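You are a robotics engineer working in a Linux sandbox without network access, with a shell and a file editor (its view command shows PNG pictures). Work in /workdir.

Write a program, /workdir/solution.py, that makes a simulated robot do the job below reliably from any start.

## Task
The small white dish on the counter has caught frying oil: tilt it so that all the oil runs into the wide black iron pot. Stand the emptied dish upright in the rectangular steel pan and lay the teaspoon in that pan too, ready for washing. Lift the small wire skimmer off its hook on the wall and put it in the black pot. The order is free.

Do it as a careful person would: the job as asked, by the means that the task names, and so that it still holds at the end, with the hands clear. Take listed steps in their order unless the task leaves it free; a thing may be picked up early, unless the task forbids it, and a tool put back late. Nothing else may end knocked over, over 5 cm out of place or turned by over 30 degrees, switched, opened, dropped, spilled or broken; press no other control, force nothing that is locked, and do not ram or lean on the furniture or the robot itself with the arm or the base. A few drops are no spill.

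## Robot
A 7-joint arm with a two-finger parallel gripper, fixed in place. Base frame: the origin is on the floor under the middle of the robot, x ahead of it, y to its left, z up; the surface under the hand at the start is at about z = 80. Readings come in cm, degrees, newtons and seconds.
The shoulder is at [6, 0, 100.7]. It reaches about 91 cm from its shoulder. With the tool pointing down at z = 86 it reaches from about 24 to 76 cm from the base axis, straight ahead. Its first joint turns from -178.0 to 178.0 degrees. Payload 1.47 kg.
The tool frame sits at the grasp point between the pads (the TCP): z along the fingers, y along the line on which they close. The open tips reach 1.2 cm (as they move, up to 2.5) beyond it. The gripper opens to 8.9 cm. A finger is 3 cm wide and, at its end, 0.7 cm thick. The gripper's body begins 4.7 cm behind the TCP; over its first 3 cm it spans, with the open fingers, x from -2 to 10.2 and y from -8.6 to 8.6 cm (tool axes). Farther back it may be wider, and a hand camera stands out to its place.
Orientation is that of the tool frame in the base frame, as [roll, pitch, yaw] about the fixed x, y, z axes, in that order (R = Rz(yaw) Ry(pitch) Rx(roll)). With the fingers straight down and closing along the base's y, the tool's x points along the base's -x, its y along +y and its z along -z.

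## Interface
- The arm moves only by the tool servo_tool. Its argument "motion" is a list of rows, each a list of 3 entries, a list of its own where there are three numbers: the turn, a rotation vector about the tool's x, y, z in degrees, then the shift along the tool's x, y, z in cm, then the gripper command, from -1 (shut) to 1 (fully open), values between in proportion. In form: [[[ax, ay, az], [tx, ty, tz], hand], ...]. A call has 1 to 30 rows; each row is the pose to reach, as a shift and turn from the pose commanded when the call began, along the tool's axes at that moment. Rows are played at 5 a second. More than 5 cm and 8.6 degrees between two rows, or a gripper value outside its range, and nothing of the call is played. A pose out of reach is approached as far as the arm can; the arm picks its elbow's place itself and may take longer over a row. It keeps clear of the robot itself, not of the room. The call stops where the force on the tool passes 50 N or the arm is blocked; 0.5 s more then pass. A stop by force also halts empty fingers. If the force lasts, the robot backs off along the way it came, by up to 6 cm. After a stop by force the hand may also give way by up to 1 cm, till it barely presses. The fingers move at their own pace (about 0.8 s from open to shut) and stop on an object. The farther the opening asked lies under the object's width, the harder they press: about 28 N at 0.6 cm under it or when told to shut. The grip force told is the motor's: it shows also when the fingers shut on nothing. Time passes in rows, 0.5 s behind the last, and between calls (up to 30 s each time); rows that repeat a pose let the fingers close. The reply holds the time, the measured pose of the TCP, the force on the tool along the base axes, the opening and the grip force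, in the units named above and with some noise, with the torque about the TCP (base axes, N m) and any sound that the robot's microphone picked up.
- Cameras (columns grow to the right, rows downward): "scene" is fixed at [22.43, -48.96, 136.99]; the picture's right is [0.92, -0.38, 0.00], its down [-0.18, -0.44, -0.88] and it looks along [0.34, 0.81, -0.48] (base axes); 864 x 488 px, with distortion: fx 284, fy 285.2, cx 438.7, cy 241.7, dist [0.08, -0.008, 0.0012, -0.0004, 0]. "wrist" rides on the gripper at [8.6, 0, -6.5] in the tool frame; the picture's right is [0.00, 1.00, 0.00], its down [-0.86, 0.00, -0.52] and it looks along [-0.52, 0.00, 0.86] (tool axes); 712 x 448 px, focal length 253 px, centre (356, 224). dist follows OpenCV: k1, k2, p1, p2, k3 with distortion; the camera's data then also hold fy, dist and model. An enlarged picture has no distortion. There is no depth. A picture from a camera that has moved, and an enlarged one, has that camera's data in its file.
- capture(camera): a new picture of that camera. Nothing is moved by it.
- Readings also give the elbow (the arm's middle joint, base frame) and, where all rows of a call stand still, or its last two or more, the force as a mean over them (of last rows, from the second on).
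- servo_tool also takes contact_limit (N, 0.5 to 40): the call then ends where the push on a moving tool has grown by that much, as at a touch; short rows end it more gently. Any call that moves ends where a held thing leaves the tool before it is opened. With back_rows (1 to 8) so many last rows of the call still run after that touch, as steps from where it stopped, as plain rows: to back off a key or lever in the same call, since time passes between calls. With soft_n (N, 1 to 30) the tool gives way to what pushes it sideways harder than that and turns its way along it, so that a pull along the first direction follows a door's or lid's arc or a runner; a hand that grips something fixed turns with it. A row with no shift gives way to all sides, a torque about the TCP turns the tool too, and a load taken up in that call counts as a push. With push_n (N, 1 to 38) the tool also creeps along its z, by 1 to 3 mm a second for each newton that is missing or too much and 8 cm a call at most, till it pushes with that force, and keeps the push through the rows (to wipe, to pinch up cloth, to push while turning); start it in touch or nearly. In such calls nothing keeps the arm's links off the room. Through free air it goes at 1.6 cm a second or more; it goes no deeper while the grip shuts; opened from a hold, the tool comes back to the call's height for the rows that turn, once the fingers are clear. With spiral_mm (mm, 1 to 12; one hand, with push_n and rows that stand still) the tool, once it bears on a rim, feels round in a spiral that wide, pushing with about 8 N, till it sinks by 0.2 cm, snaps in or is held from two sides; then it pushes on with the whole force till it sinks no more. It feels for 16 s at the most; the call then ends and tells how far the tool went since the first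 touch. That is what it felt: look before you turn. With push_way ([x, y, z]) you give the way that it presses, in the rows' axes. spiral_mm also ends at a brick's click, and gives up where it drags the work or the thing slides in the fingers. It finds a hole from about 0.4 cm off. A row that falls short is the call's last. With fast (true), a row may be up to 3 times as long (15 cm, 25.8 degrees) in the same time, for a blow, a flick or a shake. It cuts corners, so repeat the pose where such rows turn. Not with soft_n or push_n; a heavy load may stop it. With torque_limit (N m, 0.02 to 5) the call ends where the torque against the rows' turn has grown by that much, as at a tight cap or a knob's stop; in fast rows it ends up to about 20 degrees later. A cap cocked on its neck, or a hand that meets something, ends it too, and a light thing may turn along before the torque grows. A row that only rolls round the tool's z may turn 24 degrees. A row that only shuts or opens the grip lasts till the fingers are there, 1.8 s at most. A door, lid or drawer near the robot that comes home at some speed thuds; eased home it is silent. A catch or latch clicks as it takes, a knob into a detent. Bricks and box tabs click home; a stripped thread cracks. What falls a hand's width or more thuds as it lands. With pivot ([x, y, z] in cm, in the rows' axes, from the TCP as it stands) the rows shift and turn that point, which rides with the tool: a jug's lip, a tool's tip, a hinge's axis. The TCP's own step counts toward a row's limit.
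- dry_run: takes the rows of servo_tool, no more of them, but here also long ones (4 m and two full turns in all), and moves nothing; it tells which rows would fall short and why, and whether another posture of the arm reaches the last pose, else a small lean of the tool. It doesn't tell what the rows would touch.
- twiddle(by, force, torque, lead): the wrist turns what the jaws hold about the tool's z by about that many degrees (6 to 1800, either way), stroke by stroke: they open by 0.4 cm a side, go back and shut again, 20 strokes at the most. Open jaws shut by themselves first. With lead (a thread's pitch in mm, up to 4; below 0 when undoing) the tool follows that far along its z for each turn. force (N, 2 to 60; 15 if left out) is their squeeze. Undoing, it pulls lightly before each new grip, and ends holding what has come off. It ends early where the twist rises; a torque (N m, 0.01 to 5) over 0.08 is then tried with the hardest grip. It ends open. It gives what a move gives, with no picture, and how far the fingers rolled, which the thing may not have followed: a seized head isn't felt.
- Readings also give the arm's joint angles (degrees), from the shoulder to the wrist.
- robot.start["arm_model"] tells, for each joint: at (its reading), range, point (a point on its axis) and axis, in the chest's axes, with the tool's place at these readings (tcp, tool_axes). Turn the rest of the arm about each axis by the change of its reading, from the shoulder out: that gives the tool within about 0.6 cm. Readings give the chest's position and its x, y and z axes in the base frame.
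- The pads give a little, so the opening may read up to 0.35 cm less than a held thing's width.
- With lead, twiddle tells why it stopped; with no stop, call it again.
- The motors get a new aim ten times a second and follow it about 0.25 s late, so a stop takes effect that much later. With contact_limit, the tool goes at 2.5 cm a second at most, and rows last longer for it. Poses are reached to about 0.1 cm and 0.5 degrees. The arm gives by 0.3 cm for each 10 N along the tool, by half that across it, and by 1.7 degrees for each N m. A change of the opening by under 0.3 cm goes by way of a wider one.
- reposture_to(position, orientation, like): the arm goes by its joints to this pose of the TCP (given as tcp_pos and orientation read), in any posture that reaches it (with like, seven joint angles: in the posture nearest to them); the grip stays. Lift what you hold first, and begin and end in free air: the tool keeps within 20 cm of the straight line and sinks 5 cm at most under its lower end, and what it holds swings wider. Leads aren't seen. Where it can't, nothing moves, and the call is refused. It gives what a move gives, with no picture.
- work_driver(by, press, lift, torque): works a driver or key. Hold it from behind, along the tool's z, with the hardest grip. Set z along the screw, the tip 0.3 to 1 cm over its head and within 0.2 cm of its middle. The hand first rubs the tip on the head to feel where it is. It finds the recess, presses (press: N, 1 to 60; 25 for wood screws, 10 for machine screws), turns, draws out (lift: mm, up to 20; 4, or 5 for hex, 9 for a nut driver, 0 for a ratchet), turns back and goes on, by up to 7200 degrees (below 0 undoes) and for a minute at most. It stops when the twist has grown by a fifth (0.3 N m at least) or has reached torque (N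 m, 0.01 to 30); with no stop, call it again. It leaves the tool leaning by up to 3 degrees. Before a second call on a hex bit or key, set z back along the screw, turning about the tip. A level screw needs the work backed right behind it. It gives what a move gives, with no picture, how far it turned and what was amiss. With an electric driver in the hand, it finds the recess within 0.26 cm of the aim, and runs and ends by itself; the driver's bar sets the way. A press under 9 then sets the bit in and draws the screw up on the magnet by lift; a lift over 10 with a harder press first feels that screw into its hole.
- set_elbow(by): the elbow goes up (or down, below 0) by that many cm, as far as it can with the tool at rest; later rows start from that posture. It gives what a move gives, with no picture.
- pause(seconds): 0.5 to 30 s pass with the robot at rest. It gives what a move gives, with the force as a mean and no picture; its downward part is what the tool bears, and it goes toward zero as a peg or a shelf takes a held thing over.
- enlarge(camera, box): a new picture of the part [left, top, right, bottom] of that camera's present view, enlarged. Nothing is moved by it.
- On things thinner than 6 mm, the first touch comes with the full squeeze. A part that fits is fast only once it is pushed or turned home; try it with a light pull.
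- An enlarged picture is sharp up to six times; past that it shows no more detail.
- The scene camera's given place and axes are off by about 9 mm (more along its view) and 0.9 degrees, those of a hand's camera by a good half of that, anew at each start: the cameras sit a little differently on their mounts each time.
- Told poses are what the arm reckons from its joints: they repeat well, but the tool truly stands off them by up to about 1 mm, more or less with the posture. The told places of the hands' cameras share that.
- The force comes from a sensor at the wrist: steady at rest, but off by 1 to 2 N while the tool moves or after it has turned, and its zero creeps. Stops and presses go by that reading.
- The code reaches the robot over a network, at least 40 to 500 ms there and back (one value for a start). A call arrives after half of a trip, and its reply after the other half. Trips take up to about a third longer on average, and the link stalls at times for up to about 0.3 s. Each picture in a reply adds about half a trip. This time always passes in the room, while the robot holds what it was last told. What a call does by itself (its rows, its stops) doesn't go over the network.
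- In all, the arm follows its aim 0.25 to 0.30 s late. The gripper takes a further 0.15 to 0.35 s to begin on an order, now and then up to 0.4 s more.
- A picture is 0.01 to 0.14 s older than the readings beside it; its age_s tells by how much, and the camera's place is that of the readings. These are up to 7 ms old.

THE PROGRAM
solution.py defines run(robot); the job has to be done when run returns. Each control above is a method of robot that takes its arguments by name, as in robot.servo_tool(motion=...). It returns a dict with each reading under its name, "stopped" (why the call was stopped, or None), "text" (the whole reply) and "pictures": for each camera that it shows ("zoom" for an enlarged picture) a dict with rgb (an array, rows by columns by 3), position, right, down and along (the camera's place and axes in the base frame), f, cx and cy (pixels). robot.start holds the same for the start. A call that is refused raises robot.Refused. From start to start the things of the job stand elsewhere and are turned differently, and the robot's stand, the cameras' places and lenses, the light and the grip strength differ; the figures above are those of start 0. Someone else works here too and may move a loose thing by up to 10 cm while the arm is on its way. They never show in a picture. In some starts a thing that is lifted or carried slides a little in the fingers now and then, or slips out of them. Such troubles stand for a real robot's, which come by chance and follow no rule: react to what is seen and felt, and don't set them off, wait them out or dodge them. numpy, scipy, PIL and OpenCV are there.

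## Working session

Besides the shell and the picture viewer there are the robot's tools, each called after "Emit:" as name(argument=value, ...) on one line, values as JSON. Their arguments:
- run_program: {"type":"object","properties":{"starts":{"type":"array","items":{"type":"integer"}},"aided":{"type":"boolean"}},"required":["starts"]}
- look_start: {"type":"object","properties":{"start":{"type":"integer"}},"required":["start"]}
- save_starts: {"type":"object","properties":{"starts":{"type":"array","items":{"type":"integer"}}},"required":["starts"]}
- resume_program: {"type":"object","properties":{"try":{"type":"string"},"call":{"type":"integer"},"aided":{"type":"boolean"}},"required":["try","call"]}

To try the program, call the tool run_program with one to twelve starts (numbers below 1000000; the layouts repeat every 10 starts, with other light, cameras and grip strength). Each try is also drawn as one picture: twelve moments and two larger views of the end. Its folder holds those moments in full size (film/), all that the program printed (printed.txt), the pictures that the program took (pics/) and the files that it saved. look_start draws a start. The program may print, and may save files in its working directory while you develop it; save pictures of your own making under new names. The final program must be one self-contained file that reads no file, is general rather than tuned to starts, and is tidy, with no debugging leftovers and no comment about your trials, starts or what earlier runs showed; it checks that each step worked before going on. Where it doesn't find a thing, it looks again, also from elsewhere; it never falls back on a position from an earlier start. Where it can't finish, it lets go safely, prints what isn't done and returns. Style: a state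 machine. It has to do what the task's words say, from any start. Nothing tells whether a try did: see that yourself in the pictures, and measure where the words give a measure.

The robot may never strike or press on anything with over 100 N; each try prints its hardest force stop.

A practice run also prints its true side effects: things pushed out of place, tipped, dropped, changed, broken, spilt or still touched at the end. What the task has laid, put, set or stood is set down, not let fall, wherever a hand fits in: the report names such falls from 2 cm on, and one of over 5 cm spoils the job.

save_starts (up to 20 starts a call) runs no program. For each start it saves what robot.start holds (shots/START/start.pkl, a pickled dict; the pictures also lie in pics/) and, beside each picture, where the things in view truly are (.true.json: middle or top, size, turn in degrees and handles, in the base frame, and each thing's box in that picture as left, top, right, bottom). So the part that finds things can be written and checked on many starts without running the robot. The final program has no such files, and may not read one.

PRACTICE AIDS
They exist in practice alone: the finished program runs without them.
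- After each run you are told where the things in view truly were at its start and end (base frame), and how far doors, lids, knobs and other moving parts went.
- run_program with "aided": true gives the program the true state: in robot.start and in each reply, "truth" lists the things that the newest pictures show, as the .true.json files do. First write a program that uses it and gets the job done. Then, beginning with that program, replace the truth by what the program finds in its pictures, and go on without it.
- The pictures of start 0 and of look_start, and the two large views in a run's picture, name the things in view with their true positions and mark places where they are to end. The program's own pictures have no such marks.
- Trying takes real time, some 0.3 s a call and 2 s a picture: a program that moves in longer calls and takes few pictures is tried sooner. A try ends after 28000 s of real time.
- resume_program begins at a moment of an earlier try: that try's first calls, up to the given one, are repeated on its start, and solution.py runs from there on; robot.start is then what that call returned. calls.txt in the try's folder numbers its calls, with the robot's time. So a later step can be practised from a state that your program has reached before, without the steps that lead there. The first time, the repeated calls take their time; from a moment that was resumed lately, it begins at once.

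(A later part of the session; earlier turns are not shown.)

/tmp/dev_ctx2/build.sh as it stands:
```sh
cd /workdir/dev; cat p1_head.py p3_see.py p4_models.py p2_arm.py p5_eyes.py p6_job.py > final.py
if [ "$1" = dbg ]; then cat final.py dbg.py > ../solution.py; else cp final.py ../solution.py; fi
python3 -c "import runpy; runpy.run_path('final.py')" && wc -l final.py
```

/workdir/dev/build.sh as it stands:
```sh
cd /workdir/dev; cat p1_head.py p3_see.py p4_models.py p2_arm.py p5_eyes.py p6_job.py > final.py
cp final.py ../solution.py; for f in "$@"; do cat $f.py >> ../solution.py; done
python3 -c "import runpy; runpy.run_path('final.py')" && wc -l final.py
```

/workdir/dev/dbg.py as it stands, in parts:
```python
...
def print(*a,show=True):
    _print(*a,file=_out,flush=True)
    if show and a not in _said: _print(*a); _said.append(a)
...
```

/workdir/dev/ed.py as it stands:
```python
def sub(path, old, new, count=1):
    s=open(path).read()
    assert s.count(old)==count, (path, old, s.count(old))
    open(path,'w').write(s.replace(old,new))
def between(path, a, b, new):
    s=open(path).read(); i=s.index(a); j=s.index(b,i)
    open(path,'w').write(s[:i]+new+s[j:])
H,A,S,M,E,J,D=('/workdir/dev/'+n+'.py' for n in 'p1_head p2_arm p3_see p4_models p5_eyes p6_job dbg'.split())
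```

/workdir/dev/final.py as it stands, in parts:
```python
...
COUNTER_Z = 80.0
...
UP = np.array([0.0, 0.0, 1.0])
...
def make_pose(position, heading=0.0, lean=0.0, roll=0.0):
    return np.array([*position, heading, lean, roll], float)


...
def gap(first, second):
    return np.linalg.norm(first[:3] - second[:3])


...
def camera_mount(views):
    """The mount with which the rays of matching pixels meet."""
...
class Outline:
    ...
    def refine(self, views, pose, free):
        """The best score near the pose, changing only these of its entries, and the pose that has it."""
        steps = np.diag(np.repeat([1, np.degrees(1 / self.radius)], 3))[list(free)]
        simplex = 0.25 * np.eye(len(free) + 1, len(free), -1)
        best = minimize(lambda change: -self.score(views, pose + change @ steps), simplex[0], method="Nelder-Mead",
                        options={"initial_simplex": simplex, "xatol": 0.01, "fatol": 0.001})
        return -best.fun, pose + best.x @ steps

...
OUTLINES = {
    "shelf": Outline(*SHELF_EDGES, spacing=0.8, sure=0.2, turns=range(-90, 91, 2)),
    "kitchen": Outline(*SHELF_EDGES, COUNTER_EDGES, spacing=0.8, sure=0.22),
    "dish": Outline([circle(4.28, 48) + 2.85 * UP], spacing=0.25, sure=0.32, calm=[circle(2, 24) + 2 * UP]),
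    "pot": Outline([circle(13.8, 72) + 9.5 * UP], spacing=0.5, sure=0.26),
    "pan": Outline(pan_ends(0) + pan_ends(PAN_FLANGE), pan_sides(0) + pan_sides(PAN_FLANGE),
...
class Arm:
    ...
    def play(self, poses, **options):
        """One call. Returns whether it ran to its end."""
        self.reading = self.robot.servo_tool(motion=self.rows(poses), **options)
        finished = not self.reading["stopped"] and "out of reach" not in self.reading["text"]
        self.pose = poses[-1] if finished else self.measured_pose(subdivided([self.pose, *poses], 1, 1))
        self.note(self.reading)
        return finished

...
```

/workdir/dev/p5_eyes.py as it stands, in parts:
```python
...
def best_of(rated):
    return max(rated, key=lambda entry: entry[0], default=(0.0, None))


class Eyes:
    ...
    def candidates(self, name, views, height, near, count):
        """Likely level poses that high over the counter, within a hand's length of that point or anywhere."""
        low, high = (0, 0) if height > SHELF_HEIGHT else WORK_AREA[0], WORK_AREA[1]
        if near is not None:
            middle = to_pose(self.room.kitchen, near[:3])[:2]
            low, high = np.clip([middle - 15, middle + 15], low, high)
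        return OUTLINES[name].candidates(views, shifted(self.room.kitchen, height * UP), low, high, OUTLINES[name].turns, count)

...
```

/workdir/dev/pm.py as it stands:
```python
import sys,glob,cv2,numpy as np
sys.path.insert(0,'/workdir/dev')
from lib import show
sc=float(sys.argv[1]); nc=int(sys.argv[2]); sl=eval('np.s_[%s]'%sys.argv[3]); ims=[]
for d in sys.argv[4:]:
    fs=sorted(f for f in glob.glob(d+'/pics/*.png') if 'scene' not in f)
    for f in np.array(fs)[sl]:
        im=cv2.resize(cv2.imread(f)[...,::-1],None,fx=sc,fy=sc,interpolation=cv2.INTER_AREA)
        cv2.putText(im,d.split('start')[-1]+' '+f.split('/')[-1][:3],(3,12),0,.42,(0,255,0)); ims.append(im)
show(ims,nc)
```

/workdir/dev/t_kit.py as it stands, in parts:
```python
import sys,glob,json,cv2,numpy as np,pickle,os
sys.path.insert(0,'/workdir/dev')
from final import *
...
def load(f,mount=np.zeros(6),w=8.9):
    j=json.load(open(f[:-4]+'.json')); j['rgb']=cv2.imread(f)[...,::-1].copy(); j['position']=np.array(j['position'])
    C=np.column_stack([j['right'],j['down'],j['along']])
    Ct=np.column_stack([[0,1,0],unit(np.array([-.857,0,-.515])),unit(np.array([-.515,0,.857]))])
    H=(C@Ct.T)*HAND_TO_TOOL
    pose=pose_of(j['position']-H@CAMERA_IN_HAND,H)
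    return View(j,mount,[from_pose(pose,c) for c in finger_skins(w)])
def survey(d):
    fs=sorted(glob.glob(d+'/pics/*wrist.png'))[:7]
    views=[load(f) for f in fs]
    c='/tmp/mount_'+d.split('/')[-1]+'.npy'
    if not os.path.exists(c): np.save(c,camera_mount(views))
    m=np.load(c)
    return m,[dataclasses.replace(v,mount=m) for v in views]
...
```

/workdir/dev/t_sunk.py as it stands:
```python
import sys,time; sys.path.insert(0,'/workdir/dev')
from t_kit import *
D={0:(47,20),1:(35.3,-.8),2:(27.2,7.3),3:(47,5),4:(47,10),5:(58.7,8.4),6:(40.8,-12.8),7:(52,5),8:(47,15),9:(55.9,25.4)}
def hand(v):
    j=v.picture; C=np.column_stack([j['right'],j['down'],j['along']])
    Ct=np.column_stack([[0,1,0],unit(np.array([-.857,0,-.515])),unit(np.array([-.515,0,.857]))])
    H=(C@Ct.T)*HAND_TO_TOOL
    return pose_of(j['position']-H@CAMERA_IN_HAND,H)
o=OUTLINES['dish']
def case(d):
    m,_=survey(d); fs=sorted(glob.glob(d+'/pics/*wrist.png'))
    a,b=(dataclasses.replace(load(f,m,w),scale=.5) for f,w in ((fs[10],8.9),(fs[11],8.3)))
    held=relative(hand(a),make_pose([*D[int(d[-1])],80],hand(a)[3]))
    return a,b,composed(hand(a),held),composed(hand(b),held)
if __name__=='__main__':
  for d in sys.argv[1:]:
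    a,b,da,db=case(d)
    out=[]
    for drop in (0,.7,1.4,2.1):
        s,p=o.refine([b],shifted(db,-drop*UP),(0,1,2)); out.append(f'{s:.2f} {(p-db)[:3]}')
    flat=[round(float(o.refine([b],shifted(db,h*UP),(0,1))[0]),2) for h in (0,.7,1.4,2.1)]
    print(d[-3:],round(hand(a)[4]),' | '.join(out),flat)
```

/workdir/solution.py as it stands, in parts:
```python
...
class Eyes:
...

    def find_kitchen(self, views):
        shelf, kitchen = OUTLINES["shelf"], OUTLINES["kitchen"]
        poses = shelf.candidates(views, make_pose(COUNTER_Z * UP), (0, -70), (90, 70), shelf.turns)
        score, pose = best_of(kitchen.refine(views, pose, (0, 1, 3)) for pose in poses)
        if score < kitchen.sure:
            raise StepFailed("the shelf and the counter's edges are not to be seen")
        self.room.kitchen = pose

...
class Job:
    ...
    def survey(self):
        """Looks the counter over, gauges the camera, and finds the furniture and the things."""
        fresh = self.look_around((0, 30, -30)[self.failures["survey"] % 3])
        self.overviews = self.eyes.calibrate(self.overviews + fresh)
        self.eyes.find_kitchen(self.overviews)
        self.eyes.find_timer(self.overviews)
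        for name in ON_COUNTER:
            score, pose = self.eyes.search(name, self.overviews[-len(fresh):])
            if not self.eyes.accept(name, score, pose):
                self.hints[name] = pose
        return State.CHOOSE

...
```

Emit:
run_program(starts=[210,211,212,213,214,215,216,217,218,219,221,229])

```text
start 210: the program ran to its end; ended at 280 s after 146 calls; force stops 0; side effects: none; picture: runs/025_start210/film.png
truly, at the start (base frame, cm): dip dish middle [47.0, 20.0, 81.5], turned -90.0 degrees; iron pot middle [60.5, 2.5, 84.8], turned 0.0 degrees; steel pan middle [41.8, 39.0, 82.0], turned -25.0 degrees; teaspoon middle [31.8, 12.1, 80.7], turned -10.0 degrees; small skimmer middle [84.1, 25.0, 130.6], turned -90.0 degrees; dial middle [32.0, -6.0, 84.8], turned to 0.0 degrees (shut 0.0, open 355.0); kitchen timer middle [32.0, -6.0, 81.7], turned -90.0 degrees
truly, at the end (base frame, cm): dip dish middle [36.1, 41.6, 81.9], turned 24.0 degrees; iron pot middle [60.5, 2.5, 84.8], turned 0.0 degrees; steel pan middle [41.8, 39.0, 82.0], turned -25.0 degrees; teaspoon middle [45.0, 37.6, 81.1], turned 11.0 degrees; small skimmer middle [61.1, 2.8, 84.9], turned -75.0 degrees; dial middle [32.0, -6.0, 84.8], turned to 0.0 degrees (shut 0.0, open 355.0); kitchen timer middle [32.0, -6.0, 81.7], turned -90.0 degrees
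truly, parts that move: dial turns from 0 (shut) to 355 (open) degrees: 0 at the start, 0 to 0 on the way, 0 at the end; left fryer power button slides from 0 (shut) to 4 (open) mm: -0 at the start, -0 to -0 on the way, -0 at the end
All steps are done.

start 211: the program ran to its end; ended at 280 s after 145 calls; force stops 0; side effects: none; picture: runs/025_start211/film.png
truly, at the start (base frame, cm): dip dish middle [35.3, -0.8, 81.5], turned 5.0 degrees; iron pot middle [62.2, -4.7, 84.8], turned 156.0 degrees; steel pan middle [51.8, 31.2, 82.0], turned 90.0 degrees; teaspoon middle [26.0, 21.9, 80.7], turned -70.0 degrees; small skimmer middle [84.1, 15.0, 130.6], turned -90.0 degrees; dial middle [32.0, -16.0, 84.8], turned to 0.0 degrees (shut 0.0, open 355.0)
truly, at the end (base frame, cm): dip dish middle [51.8, 37.6, 81.9], turned -164.0 degrees; iron pot middle [62.2, -4.7, 84.8], turned 156.0 degrees; steel pan middle [51.8, 31.2, 82.0], turned 90.0 degrees; teaspoon middle [51.3, 27.8, 81.1], turned -61.0 degrees; small skimmer middle [63.0, -4.7, 84.9], turned -90.0 degrees; dial middle [32.0, -16.0, 84.8], turned to 0.0 degrees (shut 0.0, open 355.0); kitchen timer middle [32.0, -16.0, 81.7], turned -90.0 degrees
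truly, parts that move: dial turns from 0 (shut) to 355 (open) degrees: 0 at the start, 0 to 0 on the way, 0 at the end
All steps are done.

start 212: the program ran to its end; ended at 286 s after 146 calls; force stops 0; side effects: none; picture: runs/025_start212/film.png
truly, at the start (base frame, cm): dip dish middle [27.2, 7.3, 81.5], turned -126.0 degrees; iron pot middle [60.5, -2.5, 84.8], turned 0.0 degrees; steel pan middle [48.9, 37.6, 82.0], turned -13.0 degrees; teaspoon middle [28.2, 21.7, 80.7], turned 107.0 degrees; small skimmer middle [84.1, 20.0, 130.6], turned -90.0 degrees; dial middle [32.0, -11.0, 84.8], turned to 0.0 degrees (shut 0.0, open 355.0); kitchen timer middle [32.0, -11.0, 81.7], turned -90.0 degrees
truly, at the end (base frame, cm): dip dish middle [42.6, 39.1, 81.9], turned -6.0 degrees; iron pot middle [60.5, -2.5, 84.8], turned 0.0 degrees; steel pan middle [48.9, 37.6, 82.0], turned -13.0 degrees; teaspoon middle [52.2, 37.0, 81.1], turned 130.0 degrees; small skimmer middle [61.0, -2.3, 84.7], turned -89.0 degrees; dial middle [32.0, -11.0, 84.8], turned to 0.0 degrees (shut 0.0, open 355.0); kitchen timer middle [32.0, -11.0, 81.7], turned -90.0 degrees
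truly, parts that move: dial turns from 0 (shut) to 355 (open) degrees: 0 at the start, 0 to 0 on the way, 0 at the end
All steps are done.

start 213: the program ran to its end; ended at 262 s after 147 calls; force stops 0; side effects: none; picture: runs/025_start213/film.png
truly, at the start (base frame, cm): dip dish middle [47.0, 5.0, 81.5], turned -90.0 degrees; iron pot middle [60.5, -12.5, 84.8], turned 0.0 degrees; steel pan middle [37.6, 24.6, 82.0], turned -1.0 degrees; teaspoon middle [28.4, -3.9, 80.7], turned 20.0 degrees; small skimmer middle [84.1, 10.0, 130.6], turned -90.0 degrees; dial middle [32.0, -21.0, 84.8], turned to 0.0 degrees (shut 0.0, open 355.0)
truly, at the end (base frame, cm): dip dish middle [44.1, 24.5, 81.9], turned 98.0 degrees; iron pot middle [60.5, -12.5, 84.8], turned 0.0 degrees; steel pan middle [37.6, 24.6, 82.0], turned -1.0 degrees; teaspoon middle [33.7, 24.7, 81.1], turned 35.0 degrees; small skimmer middle [61.4, -12.4, 84.9], turned -90.0 degrees; dial middle [32.0, -21.0, 84.8], turned to 0.0 degrees (shut 0.0, open 355.0)
truly, parts that move: dial turns from 0 (shut) to 355 (open) degrees: 0 at the start, 0 to 0 on the way, 0 at the end
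All steps are done.

start 214: the program ran to its end; ended at 311 s after 147 calls; force stops 0; side effects: none; picture: runs/025_start214/film.png
truly, at the start (base frame, cm): dip dish middle [47.0, 10.0, 81.5], turned -90.0 degrees; iron pot middle [60.5, -7.5, 84.8], turned 0.0 degrees; steel pan middle [34.8, 30.2, 82.0], turned 39.0 degrees; teaspoon middle [30.2, 2.9, 80.7], turned -170.0 degrees; small skimmer middle [84.1, 15.0, 130.6], turned -90.0 degrees; dial middle [32.0, -16.0, 84.8], turned to 0.0 degrees (shut 0.0, open 355.0)
truly, at the end (base frame, cm): dip dish middle [30.8, 27.0, 81.9], turned -73.0 degrees; iron pot middle [60.5, -7.5, 84.8], turned 0.0 degrees; steel pan middle [34.8, 30.2, 82.0], turned 39.0 degrees; teaspoon middle [37.8, 33.0, 81.1], turned -97.0 degrees; small skimmer middle [61.1, -7.5, 84.7], turned -90.0 degrees; dial middle [32.0, -16.0, 84.8], turned to 0.0 degrees (shut 0.0, open 355.0); kitchen timer middle [32.0, -16.0, 81.7], turned -90.0 degrees
truly, parts that move: dial turns from 0 (shut) to 355 (open) degrees: 0 at the start, 0 to 0 on the way, 0 at the end; left fryer power button slides from 0 (shut) to 4 (open) mm: -0 at the start, -0 to -0 on the way, -0 at the end
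All steps are done.

start 215: the program ran to its end; ended at 289 s after 146 calls; force stops 0; side effects: none; picture: runs/025_start215/film.png
truly, at the start (base frame, cm): dip dish middle [58.7, 8.4, 81.5], turned 104.0 degrees; iron pot middle [65.5, -12.5, 84.8], turned 0.0 degrees; steel pan middle [49.5, 29.7, 82.0], turned -3.0 degrees; teaspoon middle [33.6, -7.7, 80.7], turned 79.0 degrees; small skimmer middle [89.1, 10.0, 130.6], turned -90.0 degrees
truly, at the end (base frame, cm): dip dish middle [43.1, 29.9, 81.9], turned 145.0 degrees; iron pot middle [65.5, -12.5, 84.8], turned 0.0 degrees; steel pan middle [49.5, 29.7, 82.0], turned -3.0 degrees; teaspoon middle [52.7, 29.5, 81.1], turned 34.0 degrees; small skimmer middle [66.1, -12.7, 84.8], turned -105.0 degrees; dial middle [37.0, -21.0, 84.8], turned to 0.0 degrees (shut 0.0, open 355.0)
truly, parts that move: dial turns from 0 (shut) to 355 (open) degrees: 0 at the start, 0 to 0 on the way, 0 at the end; left fryer power button slides from 0 (shut) to 4 (open) mm: -0 at the start, -0 to -0 on the way, -0 at the end; left fryer thermostat turns from 0 (shut) to 270 (open) degrees: 0 at the start, 0 to 0 on the way, 0 at the end
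All steps are done.

start 216: the program ran to its end; ended at 332 s after 174 calls; force stops 0; side effects: none; picture: runs/025_start216/film.png
truly, at the start (base frame, cm): dip dish middle [40.8, -12.8, 81.5], turned 8.0 degrees; iron pot middle [41.0, -44.5, 84.8], turned -45.0 degrees; steel pan middle [51.9, 3.5, 82.0], turned 145.0 degrees; teaspoon middle [29.5, -19.7, 80.7], turned 176.0 degrees; small skimmer middle [73.6, -45.4, 130.6], turned -135.0 degrees
truly, at the end (base frame, cm): dip dish middle [46.8, 7.3, 81.9], turned 15.0 degrees; iron pot middle [41.0, -44.5, 84.8], turned -45.0 degrees; steel pan middle [51.9, 3.5, 82.0], turned 145.0 degrees; teaspoon middle [55.1, 1.4, 81.1], turned 109.0 degrees; small skimmer middle [41.8, -45.0, 84.9], turned -134.0 degrees; dial middle [14.8, -30.4, 84.8], turned to 0.0 degrees (shut 0.0, open 355.0); kitchen timer middle [14.8, -30.4, 81.7], turned -135.0 degrees
truly, parts that move: dial turns from 0 (shut) to 355 (open) degrees: 0 at the start, 0 to 0 on the way, 0 at the end
PICK_SPOON: the spoon is not where it was
All steps are done.

start 217: the program ran to its end; ended at 327 s after 176 calls; force stops 0; side effects: none; picture: runs/025_start217/film.png
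truly, at the start (base frame, cm): dip dish middle [52.0, 5.0, 81.5], turned -90.0 degrees; iron pot middle [65.5, -12.5, 84.8], turned 0.0 degrees; steel pan middle [46.7, 23.9, 82.0], turned 0.0 degrees; teaspoon middle [34.2, -1.8, 80.7], turned 179.0 degrees; small skimmer middle [89.1, 10.0, 130.6], turned -90.0 degrees; dial middle [37.0, -21.0, 84.8], turned to 0.0 degrees (shut 0.0, open 355.0)
truly, at the end (base frame, cm): dip dish middle [52.0, 24.0, 81.9], turned 84.0 degrees; iron pot middle [65.5, -12.5, 84.8], turned 0.0 degrees; steel pan middle [46.7, 23.9, 82.0], turned 0.0 degrees; teaspoon middle [42.8, 24.1, 81.1], turned -144.0 degrees; small skimmer middle [66.2, -12.4, 84.9], turned -105.0 degrees; dial middle [37.0, -21.0, 84.8], turned to 0.0 degrees (shut 0.0, open 355.0)
truly, parts that move: dial turns from 0 (shut) to 355 (open) degrees: 0 at the start, 0 to 0 on the way, 0 at the end; left fryer power button slides from 0 (shut) to 4 (open) mm: -0 at the start, -0 to -0 on the way, -0 at the end
SURVEY: the shelf and the counter's edges are not to be seen
All steps are done.

start 218: the program ran to its end; ended at 257 s after 146 calls; force stops 0; side effects: none; picture: runs/025_start218/film.png
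truly, at the start (base frame, cm): dip dish middle [47.0, 15.0, 81.5], turned -90.0 degrees; iron pot middle [60.5, -2.5, 84.8], turned 0.0 degrees; steel pan middle [35.0, 32.1, 82.0], turned -171.0 degrees; teaspoon middle [31.6, 9.8, 80.7], turned -147.0 degrees; small skimmer middle [84.1, 20.0, 130.6], turned -90.0 degrees; dial middle [32.0, -11.0, 84.8], turned to 0.0 degrees (shut 0.0, open 355.0)
truly, at the end (base frame, cm): dip dish middle [41.3, 33.2, 81.9], turned 83.0 degrees; iron pot middle [60.5, -2.5, 84.8], turned 0.0 degrees; steel pan middle [35.0, 32.1, 82.0], turned -171.0 degrees; teaspoon middle [32.2, 31.8, 81.1], turned -133.0 degrees; small skimmer middle [61.2, -2.5, 84.8], turned -90.0 degrees; dial middle [32.0, -11.0, 84.8], turned to 0.0 degrees (shut 0.0, open 355.0); kitchen timer middle [32.0, -11.0, 81.7], turned -90.0 degrees
truly, parts that move: dial turns from 0 (shut) to 355 (open) degrees: 0 at the start, 0 to 0 on the way, 0 at the end
All steps are done.

start 219: the program ran to its end; ended at 274 s after 146 calls; force stops 0; side effects: none; picture: runs/025_start219/film.png
truly, at the start (base frame, cm): dip dish middle [55.9, 25.4, 81.5], turned -2.0 degrees; iron pot middle [60.5, -7.5, 84.8], turned 0.0 degrees; steel pan middle [35.7, 26.7, 82.0], turned 5.0 degrees; teaspoon middle [36.5, 8.2, 80.7], turned 60.0 degrees; small skimmer middle [84.1, 15.0, 130.6], turned -90.0 degrees; dial middle [32.0, -16.0, 84.8], turned to 0.0 degrees (shut 0.0, open 355.0)
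truly, at the end (base frame, cm): dip dish middle [42.2, 27.2, 81.9], turned -140.0 degrees; iron pot middle [60.5, -7.5, 84.8], turned 0.0 degrees; steel pan middle [35.7, 26.7, 82.0], turned 5.0 degrees; teaspoon middle [32.3, 26.4, 81.1], turned 41.0 degrees; small skimmer middle [61.2, -7.6, 84.8], turned -90.0 degrees; dial middle [32.0, -16.0, 84.8], turned to 0.0 degrees (shut 0.0, open 355.0); kitchen timer middle [32.0, -16.0, 81.7], turned -90.0 degrees
truly, parts that move: dial turns from 0 (shut) to 355 (open) degrees: 0 at the start, 0 to 0 on the way, 0 at the end
All steps are done.

start 221: the program ran to its end; ended at 273 s after 145 calls; force stops 0; side effects: none; picture: runs/025_start221/film.png
truly, at the start (base frame, cm): dip dish middle [35.3, -0.8, 81.5], turned 5.0 degrees; iron pot middle [62.2, -4.7, 84.8], turned 156.0 degrees; steel pan middle [51.8, 31.2, 82.0], turned 90.0 degrees; teaspoon middle [26.0, 21.9, 80.7], turned -70.0 degrees; small skimmer middle [84.1, 15.0, 130.6], turned -90.0 degrees; dial middle [32.0, -16.0, 84.8], turned to 0.0 degrees (shut 0.0, open 355.0)
truly, at the end (base frame, cm): dip dish middle [51.8, 37.6, 81.9], turned -163.0 degrees; iron pot middle [62.2, -4.7, 84.8], turned 156.0 degrees; steel pan middle [51.8, 31.2, 82.0], turned 90.0 degrees; teaspoon middle [51.3, 27.7, 81.1], turned -61.0 degrees; small skimmer middle [62.9, -4.5, 84.7], turned -89.0 degrees; dial middle [32.0, -16.0, 84.8], turned to 0.0 degrees (shut 0.0, open 355.0); kitchen timer middle [32.0, -16.0, 81.7], turned -90.0 degrees
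truly, parts that move: dial turns from 0 (shut) to 355 (open) degrees: 0 at the start, 0 to 0 on the way, 0 at the end; left fryer power button slides from 0 (shut) to 4 (open) mm: -0 at the start, -0 to -0 on the way, -0 at the end
All steps are done.

start 229: the program ran to its end; ended at 279 s after 146 calls; force stops 0; side effects: none; picture: runs/025_start229/film.png
truly, at the start (base frame, cm): dip dish middle [55.9, 25.4, 81.5], turned -2.0 degrees; iron pot middle [60.5, -7.5, 84.8], turned 0.0 degrees; steel pan middle [35.7, 26.7, 82.0], turned 5.0 degrees; teaspoon middle [36.5, 8.2, 80.7], turned 60.0 degrees; small skimmer middle [84.1, 15.0, 130.6], turned -90.0 degrees; dial middle [32.0, -16.0, 84.8], turned to 0.0 degrees (shut 0.0, open 355.0)
truly, at the end (base frame, cm): dip dish middle [42.1, 27.3, 81.9], turned -140.0 degrees; iron pot middle [60.5, -7.5, 84.8], turned 0.0 degrees; steel pan middle [35.7, 26.7, 82.0], turned 5.0 degrees; teaspoon middle [31.8, 26.4, 81.1], turned 40.0 degrees; small skimmer middle [61.2, -7.5, 84.7], turned -90.0 degrees; dial middle [32.0, -16.0, 84.8], turned to 0.0 degrees (shut 0.0, open 355.0); kitchen timer middle [32.0, -16.0, 81.7], turned -90.0 degrees
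truly, parts that move: dial turns from 0 (shut) to 355 (open) degrees: 0 at the start, 0 to 0 on the way, 0 at the end
All steps are done.
```

```bash
cd /workdir; cat > /tmp/t8.py <<'EOF'
import sys,time; sys.path.insert(0,'/workdir/dev')
from t_kit import *
k=OUTLINES['kitchen']
for d in ('runs/025_start217','runs/022_start7575'):
    fs=sorted(glob.glob(d+'/pics/*wrist.png'))
    V=[load(f) for f in fs[:13]]
    print({a:b for a,b in V[1].picture.items() if a in ('f','fy','cx','cy','dist','age_s','model')},[round(v.picture.get('age_s',0),2) for v in V])
    for name,idx in (('7',range(7)),('1:7',range(1,7)),('second',range(7,13)),('13',range(13))):
        W=[V[i] for i in idx]; m=camera_mount(W); W=[dataclasses.replace(v,mount=m) for v in W]
        s,p=k.refine(W,make_pose([64.1,2.1,80]),(0,1,3)); print(name,m,round(s,2),p[[0,1,3]])
        if name=='7':
            sh=OUTLINES['shelf']; ps=sh.candidates(W,make_pose(COUNTER_Z*UP),(0,-70),(90,70),sh.turns); print('  cand',ps[0],k.refine(W,ps[0],(0,1,3)))
EOF
python3 /tmp/t8.py; for r in 025_start217 022_start7575 014_start61 015_start74 019_start107 022_start2020 022_start4242 022_start8686; do echo $r $(sed -n 3,8p runs/$r/calls.txt | sed 's/ s / /; s/servo_tool/sv/' | tr '\n' ';'); done
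```

```text
{'f': 252.7, 'cx': 356.0, 'cy': 224.0, 'age_s': 0.091} [0.09, 0.09, 0.07, 0.07, 0.08, 0.09, 0.09, 0.07, 0.08, 0.07, 0.09, 0.07, 0.07]
7 [ 0.25 -0.8  -0.95 -0.38  0.1   0.25] 0.21 [64.53  2.41  0.21]
  cand [64.8  2.8 80.   0.   0.   0. ] (np.float64(0.21091619540002834), array([64.57,  2.4 , 80.  ,  0.33,  0.  ,  0.  ]))
1:7 [ 0.31 -0.85 -0.94 -0.44  0.13  0.37] 0.24 [64.5   2.3   0.04]
second [ 0.39 -0.77 -0.94 -0.37  0.01  0.27] 0.29 [64.42  2.23 -0.09]
13 [ 0.3  -0.85 -0.93 -0.42  0.08  0.26] 0.27 [64.46  2.31 -0.01]
{'f': 252.7, 'cx': 356.0, 'cy': 224.0, 'age_s': 0.044} [0.04, 0.04, 0.02, 0.03, 0.05, 0.03, 0.04, 0.04, 0.04, 0.03, 0.03, 0.04, 0.04]
7 [-0.21  0.11  0.5  -0.42 -0.32 -0.58] 0.2 [64.13  2.81 -0.12]
  cand [64.   2.8 80.   0.   0.   0. ] (np.float64(0.20448862483884006), array([64.13,  2.82, 80.  , -0.13,  0.  ,  0.  ]))
1:7 [-0.29  0.03  0.47 -0.47 -0.13 -0.42] 0.2 [64.2   2.49 -0.11]
second [-0.38  0.06  0.49 -0.46 -0.05 -0.43] 0.32 [64.09  2.19 -0.18]
13 [-0.35  0.1   0.49 -0.42 -0.16 -0.58] 0.29 [64.16  2.33  0.01]
025_start217 3 7.3 capture;4 10.2 sv;5 10.5 capture;6 13.2 sv;7 13.3 capture;8 16.3 sv;
022_start7575 3 7.3 capture;4 10.3 sv;5 10.5 capture;6 13.4 sv;7 13.6 capture;8 16.6 sv;
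014_start61 3 8.4 capture;4 11.9 sv;5 12.3 capture;6 15.5 sv;7 16.0 capture;8 19.4 sv;
015_start74 3 6.6 capture;4 9.5 sv;5 9.6 capture;6 12.2 sv;7 12.3 capture;8 15.2 sv;
019_start107 3 7.4 capture;4 10.7 sv;5 10.8 capture;6 13.6 sv;7 13.7 capture;8 16.6 sv;
022_start2020 3 7.1 capture;4 10.1 sv;5 10.3 capture;6 13.1 sv;7 13.2 capture;8 16.6 sv;
022_start4242 3 7.3 capture;4 10.4 sv;5 10.7 capture;6 13.6 sv;7 13.8 capture;8 16.9 sv;
022_start8686 3 7.0 capture;4 9.9 sv;5 10.0 capture;6 12.8 sv;7 12.8 capture;8 15.8 sv;
```

```bash
cd /workdir; cat > /tmp/t9.py <<'EOF'
import sys,time; sys.path.insert(0,'/workdir/dev')
from t_kit import *
k=OUTLINES['kitchen']; sh=OUTLINES['shelf']
K={0:(59.1,17,0),1:(59.1,7,0),2:(59.1,12,0),3:(59.1,2,0),4:(59.1,7,0),5:(64.1,2,0),6:(50.46,-33.5,-45),7:(64.1,2,0),8:(59.1,12,0),9:(59.1,7,0)}
R={1:[],.5:[]}
for d in sys.argv[1:]:
    m,W=survey(d)
    ps=sh.candidates(W,make_pose(COUNTER_Z*UP),(0,-70),(90,70),sh.turns)
    for sc in R:
        C=[dataclasses.replace(v,scale=sc) for v in W]
        r=[k.refine(C,p,(0,1,3)) for p in ps]; b=best_of(r)
        R[sc].append([b[0],max(s for s,p in r if gap(p,b[1])>1),*(b[1][[0,1,3]]-K[int(d[-1])])])
for sc,r in R.items():
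    r=np.array(r); print(sc,len(r),'true',np.sort(r[:,0])[:6],np.median(r[:,0]).round(2),'wrong',np.sort(r[:,1])[-4:],'err',r[:,2:].mean(0),r[:,2:].std(0),abs(r[:,2:]).max(0))
EOF
(OMP_NUM_THREADS=1 python3 /tmp/t9.py runs/014_start61 runs/015_start74 runs/019* runs/020* > /tmp/o1 2>&1 &  OMP_NUM_THREADS=1 python3 /tmp/t9.py runs/022* runs/025* > /tmp/o2 2>&1; wait); cat /tmp/o1 /tmp/o2
```

```text
1 22 true [0.24 0.26 0.28 0.3  0.32 0.35] 0.36 wrong [0.1  0.11 0.12 0.12] err [0.03 0.05 0.05] [0.12 0.16 0.08] [0.28 0.41 0.22]
0.5 22 true [0.3  0.34 0.34 0.34 0.34 0.35] 0.36 wrong [0.13 0.13 0.14 0.14] err [ 0.05  0.03 -0.  ] [0.12 0.15 0.1 ] [0.3  0.36 0.29]
1 24 true [0.2  0.21 0.32 0.34 0.34 0.35] 0.37 wrong [0.11 0.11 0.11 0.12] err [0.05 0.12 0.04] [0.13 0.18 0.09] [0.47 0.82 0.33]
0.5 24 true [0.28 0.28 0.34 0.34 0.35 0.35] 0.37 wrong [0.13 0.14 0.14 0.14] err [0.07 0.08 0.01] [0.12 0.14 0.07] [0.4  0.47 0.16]
```

```bash
cd /workdir/dev; python3 - <<'EOF'
from ed import *
sub(E, '''    def find_kitchen(self, views):
''', '''    def find_kitchen(self, views, scale):
        """At full scale the fit also proves the camera's gauge. At a smaller one it is more forgiving."""
''')
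sub(E, '''        score, pose = best_of(kitchen.refine(views, pose, (0, 1, 3)) for pose in poses)
''', '''        scaled = [dataclasses.replace(view, scale=scale) for view in views]
        score, pose = best_of(kitchen.refine(scaled, pose, (0, 1, 3)) for pose in poses)
''')
sub(J, '''self.eyes.find_kitchen(self.overviews)''', '''self.eyes.find_kitchen(self.overviews, scale=0.5 if self.failures["survey"] else 1.0)''')
EOF
cd ..; bash dev/build.sh; md5sum solution.py; awk 'length>128' solution.py; grep -n -i "open(\|truth\|pickle\|debug\|start [0-9]\|trial\|TODO\|imwrite" solution.py
python3 - <<'EOF'
import ast,re
s=open('/workdir/solution.py').read(); t=ast.parse(s)
names={n.name for n in ast.walk(t) if isinstance(n,(ast.FunctionDef,ast.ClassDef))}|{n.id for n in ast.walk(t) if isinstance(n,ast.Name) and isinstance(n.ctx,ast.Store)}|{n.attr for n in ast.walk(t) if isinstance(n,ast.Attribute) and isinstance(n.ctx,ast.Store)}
print('used once:',[n for n in names if len(re.findall(r'\b'+n+r'\b',s,re.I))<2])
EOF
```

```text
1490 final.py
c4591c9bf332efb114a4d169c4b52297  solution.py
used once: ['__post_init__']
```

Emit:
run_program(starts=[300,301,302,303,304,305,306,307,308,309])

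```text
start 300: the program ran to its end; ended at 387 s after 216 calls; force stops 0; side effects: spilled 22 ml or g; something was spilt; picture: runs/026_start300/film.png
truly, at the start (base frame, cm): dip dish middle [47.0, 20.0, 81.5], turned -90.0 degrees; iron pot middle [60.5, 2.5, 84.8], turned 0.0 degrees; steel pan middle [41.8, 39.0, 82.0], turned -25.0 degrees; teaspoon middle [31.8, 12.1, 80.7], turned -10.0 degrees; small skimmer middle [84.1, 25.0, 130.6], turned -90.0 degrees; dial middle [32.0, -6.0, 84.8], turned to 0.0 degrees (shut 0.0, open 355.0); kitchen timer middle [32.0, -6.0, 81.7], turned -90.0 degrees
truly, at the end (base frame, cm): dip dish middle [35.7, 41.8, 81.9], turned -160.0 degrees; iron pot middle [60.5, 2.5, 84.8], turned 0.0 degrees; steel pan middle [41.8, 39.3, 82.0], turned -24.0 degrees; teaspoon middle [45.0, 38.0, 81.1], turned 12.0 degrees; small skimmer middle [60.9, 3.0, 84.8], turned -75.0 degrees; dial middle [32.0, -6.0, 84.8], turned to 0.0 degrees (shut 0.0, open 355.0); kitchen timer middle [32.0, -6.0, 81.7], turned -90.0 degrees
truly, parts that move: dial turns from 0 (shut) to 355 (open) degrees: 0 at the start, 0 to 0 on the way, 0 at the end; left fryer power button slides from 0 (shut) to 4 (open) mm: -0 at the start, -0 to -0 on the way, -0 at the end
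CARRY_OIL: the dish has slipped
PICK_DISH: the dish has slipped
All steps are done.
The dish slipped while it held oil, so some of the oil may have been spilt.

start 301: the program ran to its end; ended at 322 s after 145 calls; force stops 0; side effects: none; picture: runs/026_start301/film.png
truly, at the start (base frame, cm): dip dish middle [35.3, -0.8, 81.5], turned 5.0 degrees; iron pot middle [62.2, -4.7, 84.8], turned 156.0 degrees; steel pan middle [51.8, 31.2, 82.0], turned 90.0 degrees; teaspoon middle [26.0, 21.9, 80.7], turned -70.0 degrees; small skimmer middle [84.1, 15.0, 130.6], turned -90.0 degrees; dial middle [32.0, -16.0, 84.8], turned to 0.0 degrees (shut 0.0, open 355.0)
truly, at the end (base frame, cm): dip dish middle [51.7, 24.8, 81.9], turned -43.0 degrees; iron pot middle [62.2, -4.7, 84.8], turned 156.0 degrees; steel pan middle [51.8, 31.2, 82.0], turned 90.0 degrees; teaspoon middle [51.9, 34.7, 81.1], turned -55.0 degrees; small skimmer middle [63.0, -4.5, 84.8], turned -89.0 degrees; dial middle [32.0, -16.0, 84.8], turned to 0.0 degrees (shut 0.0, open 355.0); kitchen timer middle [32.0, -16.0, 81.7], turned -90.0 degrees
truly, parts that move: dial turns from 0 (shut) to 355 (open) degrees: 0 at the start, 0 to 0 on the way, 0 at the end; left fryer power button slides from 0 (shut) to 4 (open) mm: -0 at the start, -0 to -0 on the way, -0 at the end; left fryer thermostat turns from 0 (shut) to 270 (open) degrees: 0 at the start, 0 to 0 on the way, 0 at the end
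All steps are done.

start 302: the program ran to its end; ended at 313 s after 146 calls; force stops 0; side effects: none; picture: runs/026_start302/film.png
truly, at the start (base frame, cm): dip dish middle [27.2, 7.3, 81.5], turned -126.0 degrees; iron pot middle [60.5, -2.5, 84.8], turned 0.0 degrees; steel pan middle [48.9, 37.6, 82.0], turned -13.0 degrees; teaspoon middle [28.2, 21.7, 80.7], turned 107.0 degrees; small skimmer middle [84.1, 20.0, 130.6], turned -90.0 degrees; dial middle [32.0, -11.0, 84.8], turned to 0.0 degrees (shut 0.0, open 355.0); kitchen timer middle [32.0, -11.0, 81.7], turned -90.0 degrees
truly, at the end (base frame, cm): dip dish middle [42.7, 39.2, 81.9], turned -6.0 degrees; iron pot middle [60.5, -2.5, 84.8], turned 0.0 degrees; steel pan middle [48.9, 37.6, 82.0], turned -13.0 degrees; teaspoon middle [52.2, 37.0, 81.1], turned 131.0 degrees; small skimmer middle [61.1, -2.3, 84.8], turned -89.0 degrees; dial middle [32.0, -11.0, 84.8], turned to 0.0 degrees (shut 0.0, open 355.0); kitchen timer middle [32.0, -11.0, 81.7], turned -90.0 degrees
truly, parts that move: dial turns from 0 (shut) to 355 (open) degrees: 0 at the start, 0 to 0 on the way, 0 at the end
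All steps are done.

start 303: the program ran to its end; ended at 306 s after 147 calls; force stops 0; side effects: none; picture: runs/026_start303/film.png
truly, at the start (base frame, cm): dip dish middle [47.0, 5.0, 81.5], turned -90.0 degrees; iron pot middle [60.5, -12.5, 84.8], turned 0.0 degrees; steel pan middle [37.6, 24.6, 82.0], turned -1.0 degrees; teaspoon middle [28.4, -3.9, 80.7], turned 20.0 degrees; small skimmer middle [84.1, 10.0, 130.6], turned -90.0 degrees; dial middle [32.0, -21.0, 84.8], turned to 0.0 degrees (shut 0.0, open 355.0)
truly, at the end (base frame, cm): dip dish middle [43.9, 24.6, 81.9], turned 93.0 degrees; iron pot middle [60.5, -12.5, 84.8], turned 0.0 degrees; steel pan middle [37.6, 24.6, 82.0], turned -1.0 degrees; teaspoon middle [33.8, 24.8, 81.1], turned 34.0 degrees; small skimmer middle [61.1, -12.5, 84.9], turned -104.0 degrees; dial middle [32.0, -21.0, 84.8], turned to 0.0 degrees (shut 0.0, open 355.0)
truly, parts that move: dial turns from 0 (shut) to 355 (open) degrees: 0 at the start, 0 to 0 on the way, 0 at the end; left fryer power button slides from 0 (shut) to 4 (open) mm: -0 at the start, -0 to -0 on the way, -0 at the end
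All steps are done.

start 304: the program ran to its end; ended at 297 s after 147 calls; force stops 0; side effects: none; picture: runs/026_start304/film.png
truly, at the start (base frame, cm): dip dish middle [47.0, 10.0, 81.5], turned -90.0 degrees; iron pot middle [60.5, -7.5, 84.8], turned 0.0 degrees; steel pan middle [34.8, 30.2, 82.0], turned 39.0 degrees; teaspoon middle [30.2, 2.9, 80.7], turned -170.0 degrees; small skimmer middle [84.1, 15.0, 130.6], turned -90.0 degrees; dial middle [32.0, -16.0, 84.8], turned to 0.0 degrees (shut 0.0, open 355.0)
truly, at the end (base frame, cm): dip dish middle [30.8, 26.9, 81.9], turned -74.0 degrees; iron pot middle [60.5, -7.5, 84.8], turned 0.0 degrees; steel pan middle [34.8, 30.2, 82.0], turned 39.0 degrees; teaspoon middle [37.8, 32.9, 81.1], turned -98.0 degrees; small skimmer middle [61.0, -7.5, 84.6], turned -89.0 degrees; dial middle [32.0, -16.0, 84.8], turned to 0.0 degrees (shut 0.0, open 355.0); kitchen timer middle [32.0, -16.0, 81.7], turned -90.0 degrees
truly, parts that move: dial turns from 0 (shut) to 355 (open) degrees: 0 at the start, 0 to 0 on the way, 0 at the end; left fryer power button slides from 0 (shut) to 4 (open) mm: -0 at the start, -0 to -0 on the way, -0 at the end
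All steps are done.

start 305: the program ran to its end; ended at 291 s after 146 calls; force stops 0; side effects: none; picture: runs/026_start305/film.png
truly, at the start (base frame, cm): dip dish middle [58.7, 8.4, 81.5], turned 104.0 degrees; iron pot middle [65.5, -12.5, 84.8], turned 0.0 degrees; steel pan middle [49.5, 29.7, 82.0], turned -3.0 degrees; teaspoon middle [33.6, -7.7, 80.7], turned 79.0 degrees; small skimmer middle [89.1, 10.0, 130.6], turned -90.0 degrees
truly, at the end (base frame, cm): dip dish middle [43.1, 30.1, 81.9], turned 135.0 degrees; iron pot middle [65.5, -12.5, 84.8], turned 0.0 degrees; steel pan middle [49.5, 29.7, 82.0], turned -3.0 degrees; teaspoon middle [52.5, 29.6, 81.1], turned 33.0 degrees; small skimmer middle [66.2, -12.7, 84.9], turned -105.0 degrees; dial middle [37.0, -21.0, 84.8], turned to 0.0 degrees (shut 0.0, open 355.0)
truly, parts that move: dial turns from 0 (shut) to 355 (open) degrees: 0 at the start, 0 to 0 on the way, 0 at the end; left fryer power button slides from 0 (shut) to 4 (open) mm: -0 at the start, -0 to -0 on the way, -0 at the end; left fryer thermostat turns from 0 (shut) to 270 (open) degrees: 0 at the start, 0 to 0 on the way, 0 at the end
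All steps are done.

start 306: the program ran to its end; ended at 278 s after 147 calls; force stops 0; side effects: none; picture: runs/026_start306/film.png
truly, at the start (base frame, cm): dip dish middle [40.8, -12.8, 81.5], turned 8.0 degrees; iron pot middle [41.0, -44.5, 84.8], turned -45.0 degrees; steel pan middle [51.9, 3.5, 82.0], turned 145.0 degrees; teaspoon middle [29.5, -19.7, 80.7], turned 176.0 degrees; small skimmer middle [73.6, -45.4, 130.6], turned -135.0 degrees
truly, at the end (base frame, cm): dip dish middle [46.6, 7.5, 81.9], turned 11.0 degrees; iron pot middle [41.0, -44.5, 84.8], turned -45.0 degrees; steel pan middle [51.9, 3.5, 82.0], turned 145.0 degrees; teaspoon middle [55.1, 1.2, 81.1], turned 179.0 degrees; small skimmer middle [41.5, -45.2, 84.8], turned -135.0 degrees; dial middle [14.8, -30.4, 84.8], turned to 0.0 degrees (shut 0.0, open 355.0); kitchen timer middle [14.8, -30.4, 81.7], turned -135.0 degrees
truly, parts that move: dial turns from 0 (shut) to 355 (open) degrees: 0 at the start, 0 to 0 on the way, 0 at the end
All steps are done.

start 307: the program ran to its end; ended at 278 s after 146 calls; force stops 0; side effects: none; picture: runs/026_start307/film.png
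truly, at the start (base frame, cm): dip dish middle [52.0, 5.0, 81.5], turned -90.0 degrees; iron pot middle [65.5, -12.5, 84.8], turned 0.0 degrees; steel pan middle [46.7, 23.9, 82.0], turned 0.0 degrees; teaspoon middle [34.2, -1.8, 80.7], turned 179.0 degrees; small skimmer middle [89.1, 10.0, 130.6], turned -90.0 degrees; dial middle [37.0, -21.0, 84.8], turned to 0.0 degrees (shut 0.0, open 355.0)
truly, at the end (base frame, cm): dip dish middle [40.3, 23.9, 81.9], turned -81.0 degrees; iron pot middle [65.5, -12.5, 84.8], turned 0.0 degrees; steel pan middle [46.7, 23.9, 82.0], turned 0.0 degrees; teaspoon middle [50.2, 23.7, 81.1], turned -145.0 degrees; small skimmer middle [66.2, -12.8, 85.0], turned -105.0 degrees; dial middle [37.0, -21.0, 84.8], turned to 0.0 degrees (shut 0.0, open 355.0)
truly, parts that move: dial turns from 0 (shut) to 355 (open) degrees: 0 at the start, 0 to 0 on the way, 0 at the end
All steps are done.

start 308: the program ran to its end; ended at 312 s after 146 calls; force stops 0; side effects: none; picture: runs/026_start308/film.png
truly, at the start (base frame, cm): dip dish middle [47.0, 15.0, 81.5], turned -90.0 degrees; iron pot middle [60.5, -2.5, 84.8], turned 0.0 degrees; steel pan middle [35.0, 32.1, 82.0], turned -171.0 degrees; teaspoon middle [31.6, 9.8, 80.7], turned -147.0 degrees; small skimmer middle [84.1, 20.0, 130.6], turned -90.0 degrees; dial middle [32.0, -11.0, 84.8], turned to 0.0 degrees (shut 0.0, open 355.0)
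truly, at the end (base frame, cm): dip dish middle [41.3, 33.0, 81.9], turned 90.0 degrees; iron pot middle [60.5, -2.5, 84.8], turned 0.0 degrees; steel pan middle [35.0, 32.1, 82.0], turned -171.0 degrees; teaspoon middle [32.3, 31.9, 81.1], turned -134.0 degrees; small skimmer middle [61.2, -2.6, 84.8], turned -90.0 degrees; dial middle [32.0, -11.0, 84.8], turned to 0.0 degrees (shut 0.0, open 355.0); kitchen timer middle [32.0, -11.0, 81.7], turned -90.0 degrees
truly, parts that move: dial turns from 0 (shut) to 355 (open) degrees: 0 at the start, 0 to 0 on the way, 0 at the end
All steps are done.

start 309: the program ran to its end; ended at 266 s after 146 calls; force stops 0; side effects: none; picture: runs/026_start309/film.png
truly, at the start (base frame, cm): dip dish middle [55.9, 25.4, 81.5], turned -2.0 degrees; iron pot middle [60.5, -7.5, 84.8], turned 0.0 degrees; steel pan middle [35.7, 26.7, 82.0], turned 5.0 degrees; teaspoon middle [36.5, 8.2, 80.7], turned 60.0 degrees; small skimmer middle [84.1, 15.0, 130.6], turned -90.0 degrees; dial middle [32.0, -16.0, 84.8], turned to 0.0 degrees (shut 0.0, open 355.0)
truly, at the end (base frame, cm): dip dish middle [41.9, 27.3, 81.9], turned -140.0 degrees; iron pot middle [60.5, -7.5, 84.8], turned 0.0 degrees; steel pan middle [35.7, 26.7, 82.0], turned 5.0 degrees; teaspoon middle [31.8, 26.4, 81.1], turned 40.0 degrees; small skimmer middle [61.2, -7.5, 84.8], turned -90.0 degrees; dial middle [32.0, -16.0, 84.8], turned to 0.0 degrees (shut 0.0, open 355.0); kitchen timer middle [32.0, -16.0, 81.7], turned -90.0 degrees
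truly, parts that move: dial turns from 0 (shut) to 355 (open) degrees: 0 at the start, 0 to 0 on the way, 0 at the end
All steps are done.
```

```bash
cd /workdir; sed -n 26,66p runs/026_start300/calls.txt | sed 's/ s / /; s/servo_tool/sv/' | tr '\n' ';'; python3 dev/pm.py 0.42 5 '9:29' runs/026_start300; python3 dev/t_sunk.py runs/026_start300
```

```text
26 57.9 sv;27 58.0 capture;28 59.9 sv;29 62.2 sv;30 62.6 dry_run;31 62.7 capture;32 64.8 sv;33 66.0 sv;34 70.0 sv;35 71.0 reposture_to;36 72.9 sv;37 73.3 dry_run;38 75.5 sv;39 75.6 capture;40 76.5 dry_run;41 80.1 sv;42 80.2 capture;43 80.9 dry_run;44 83.4 sv;45 83.5 capture;46 84.5 dry_run;47 86.9 sv;48 87.0 capture;49 90.2 dry_run;50 94.6 sv;51 99.0 sv;52 99.9 sv;53 100.0 capture;54 102.3 sv;55 102.4 capture;56 104.5 sv;57 104.6 capture;58 106.7 sv;59 109.8 sv;60 111.2 sv;61 112.7 sv;62 116.9 sv;63 118.0 reposture_to;64 119.7 sv;65 120.0 dry_run;66 122.3 sv;300 18 0.38 [ 0.15  0.34 -0.16] | 0.29 [-0.09  0.02 -0.2 ] | 0.44 [ 0.09  0.54 -1.69] | 0.44 [ 0.08  0.54 -1.69] [0.34, 0.17, 0.14, 0.11]
```

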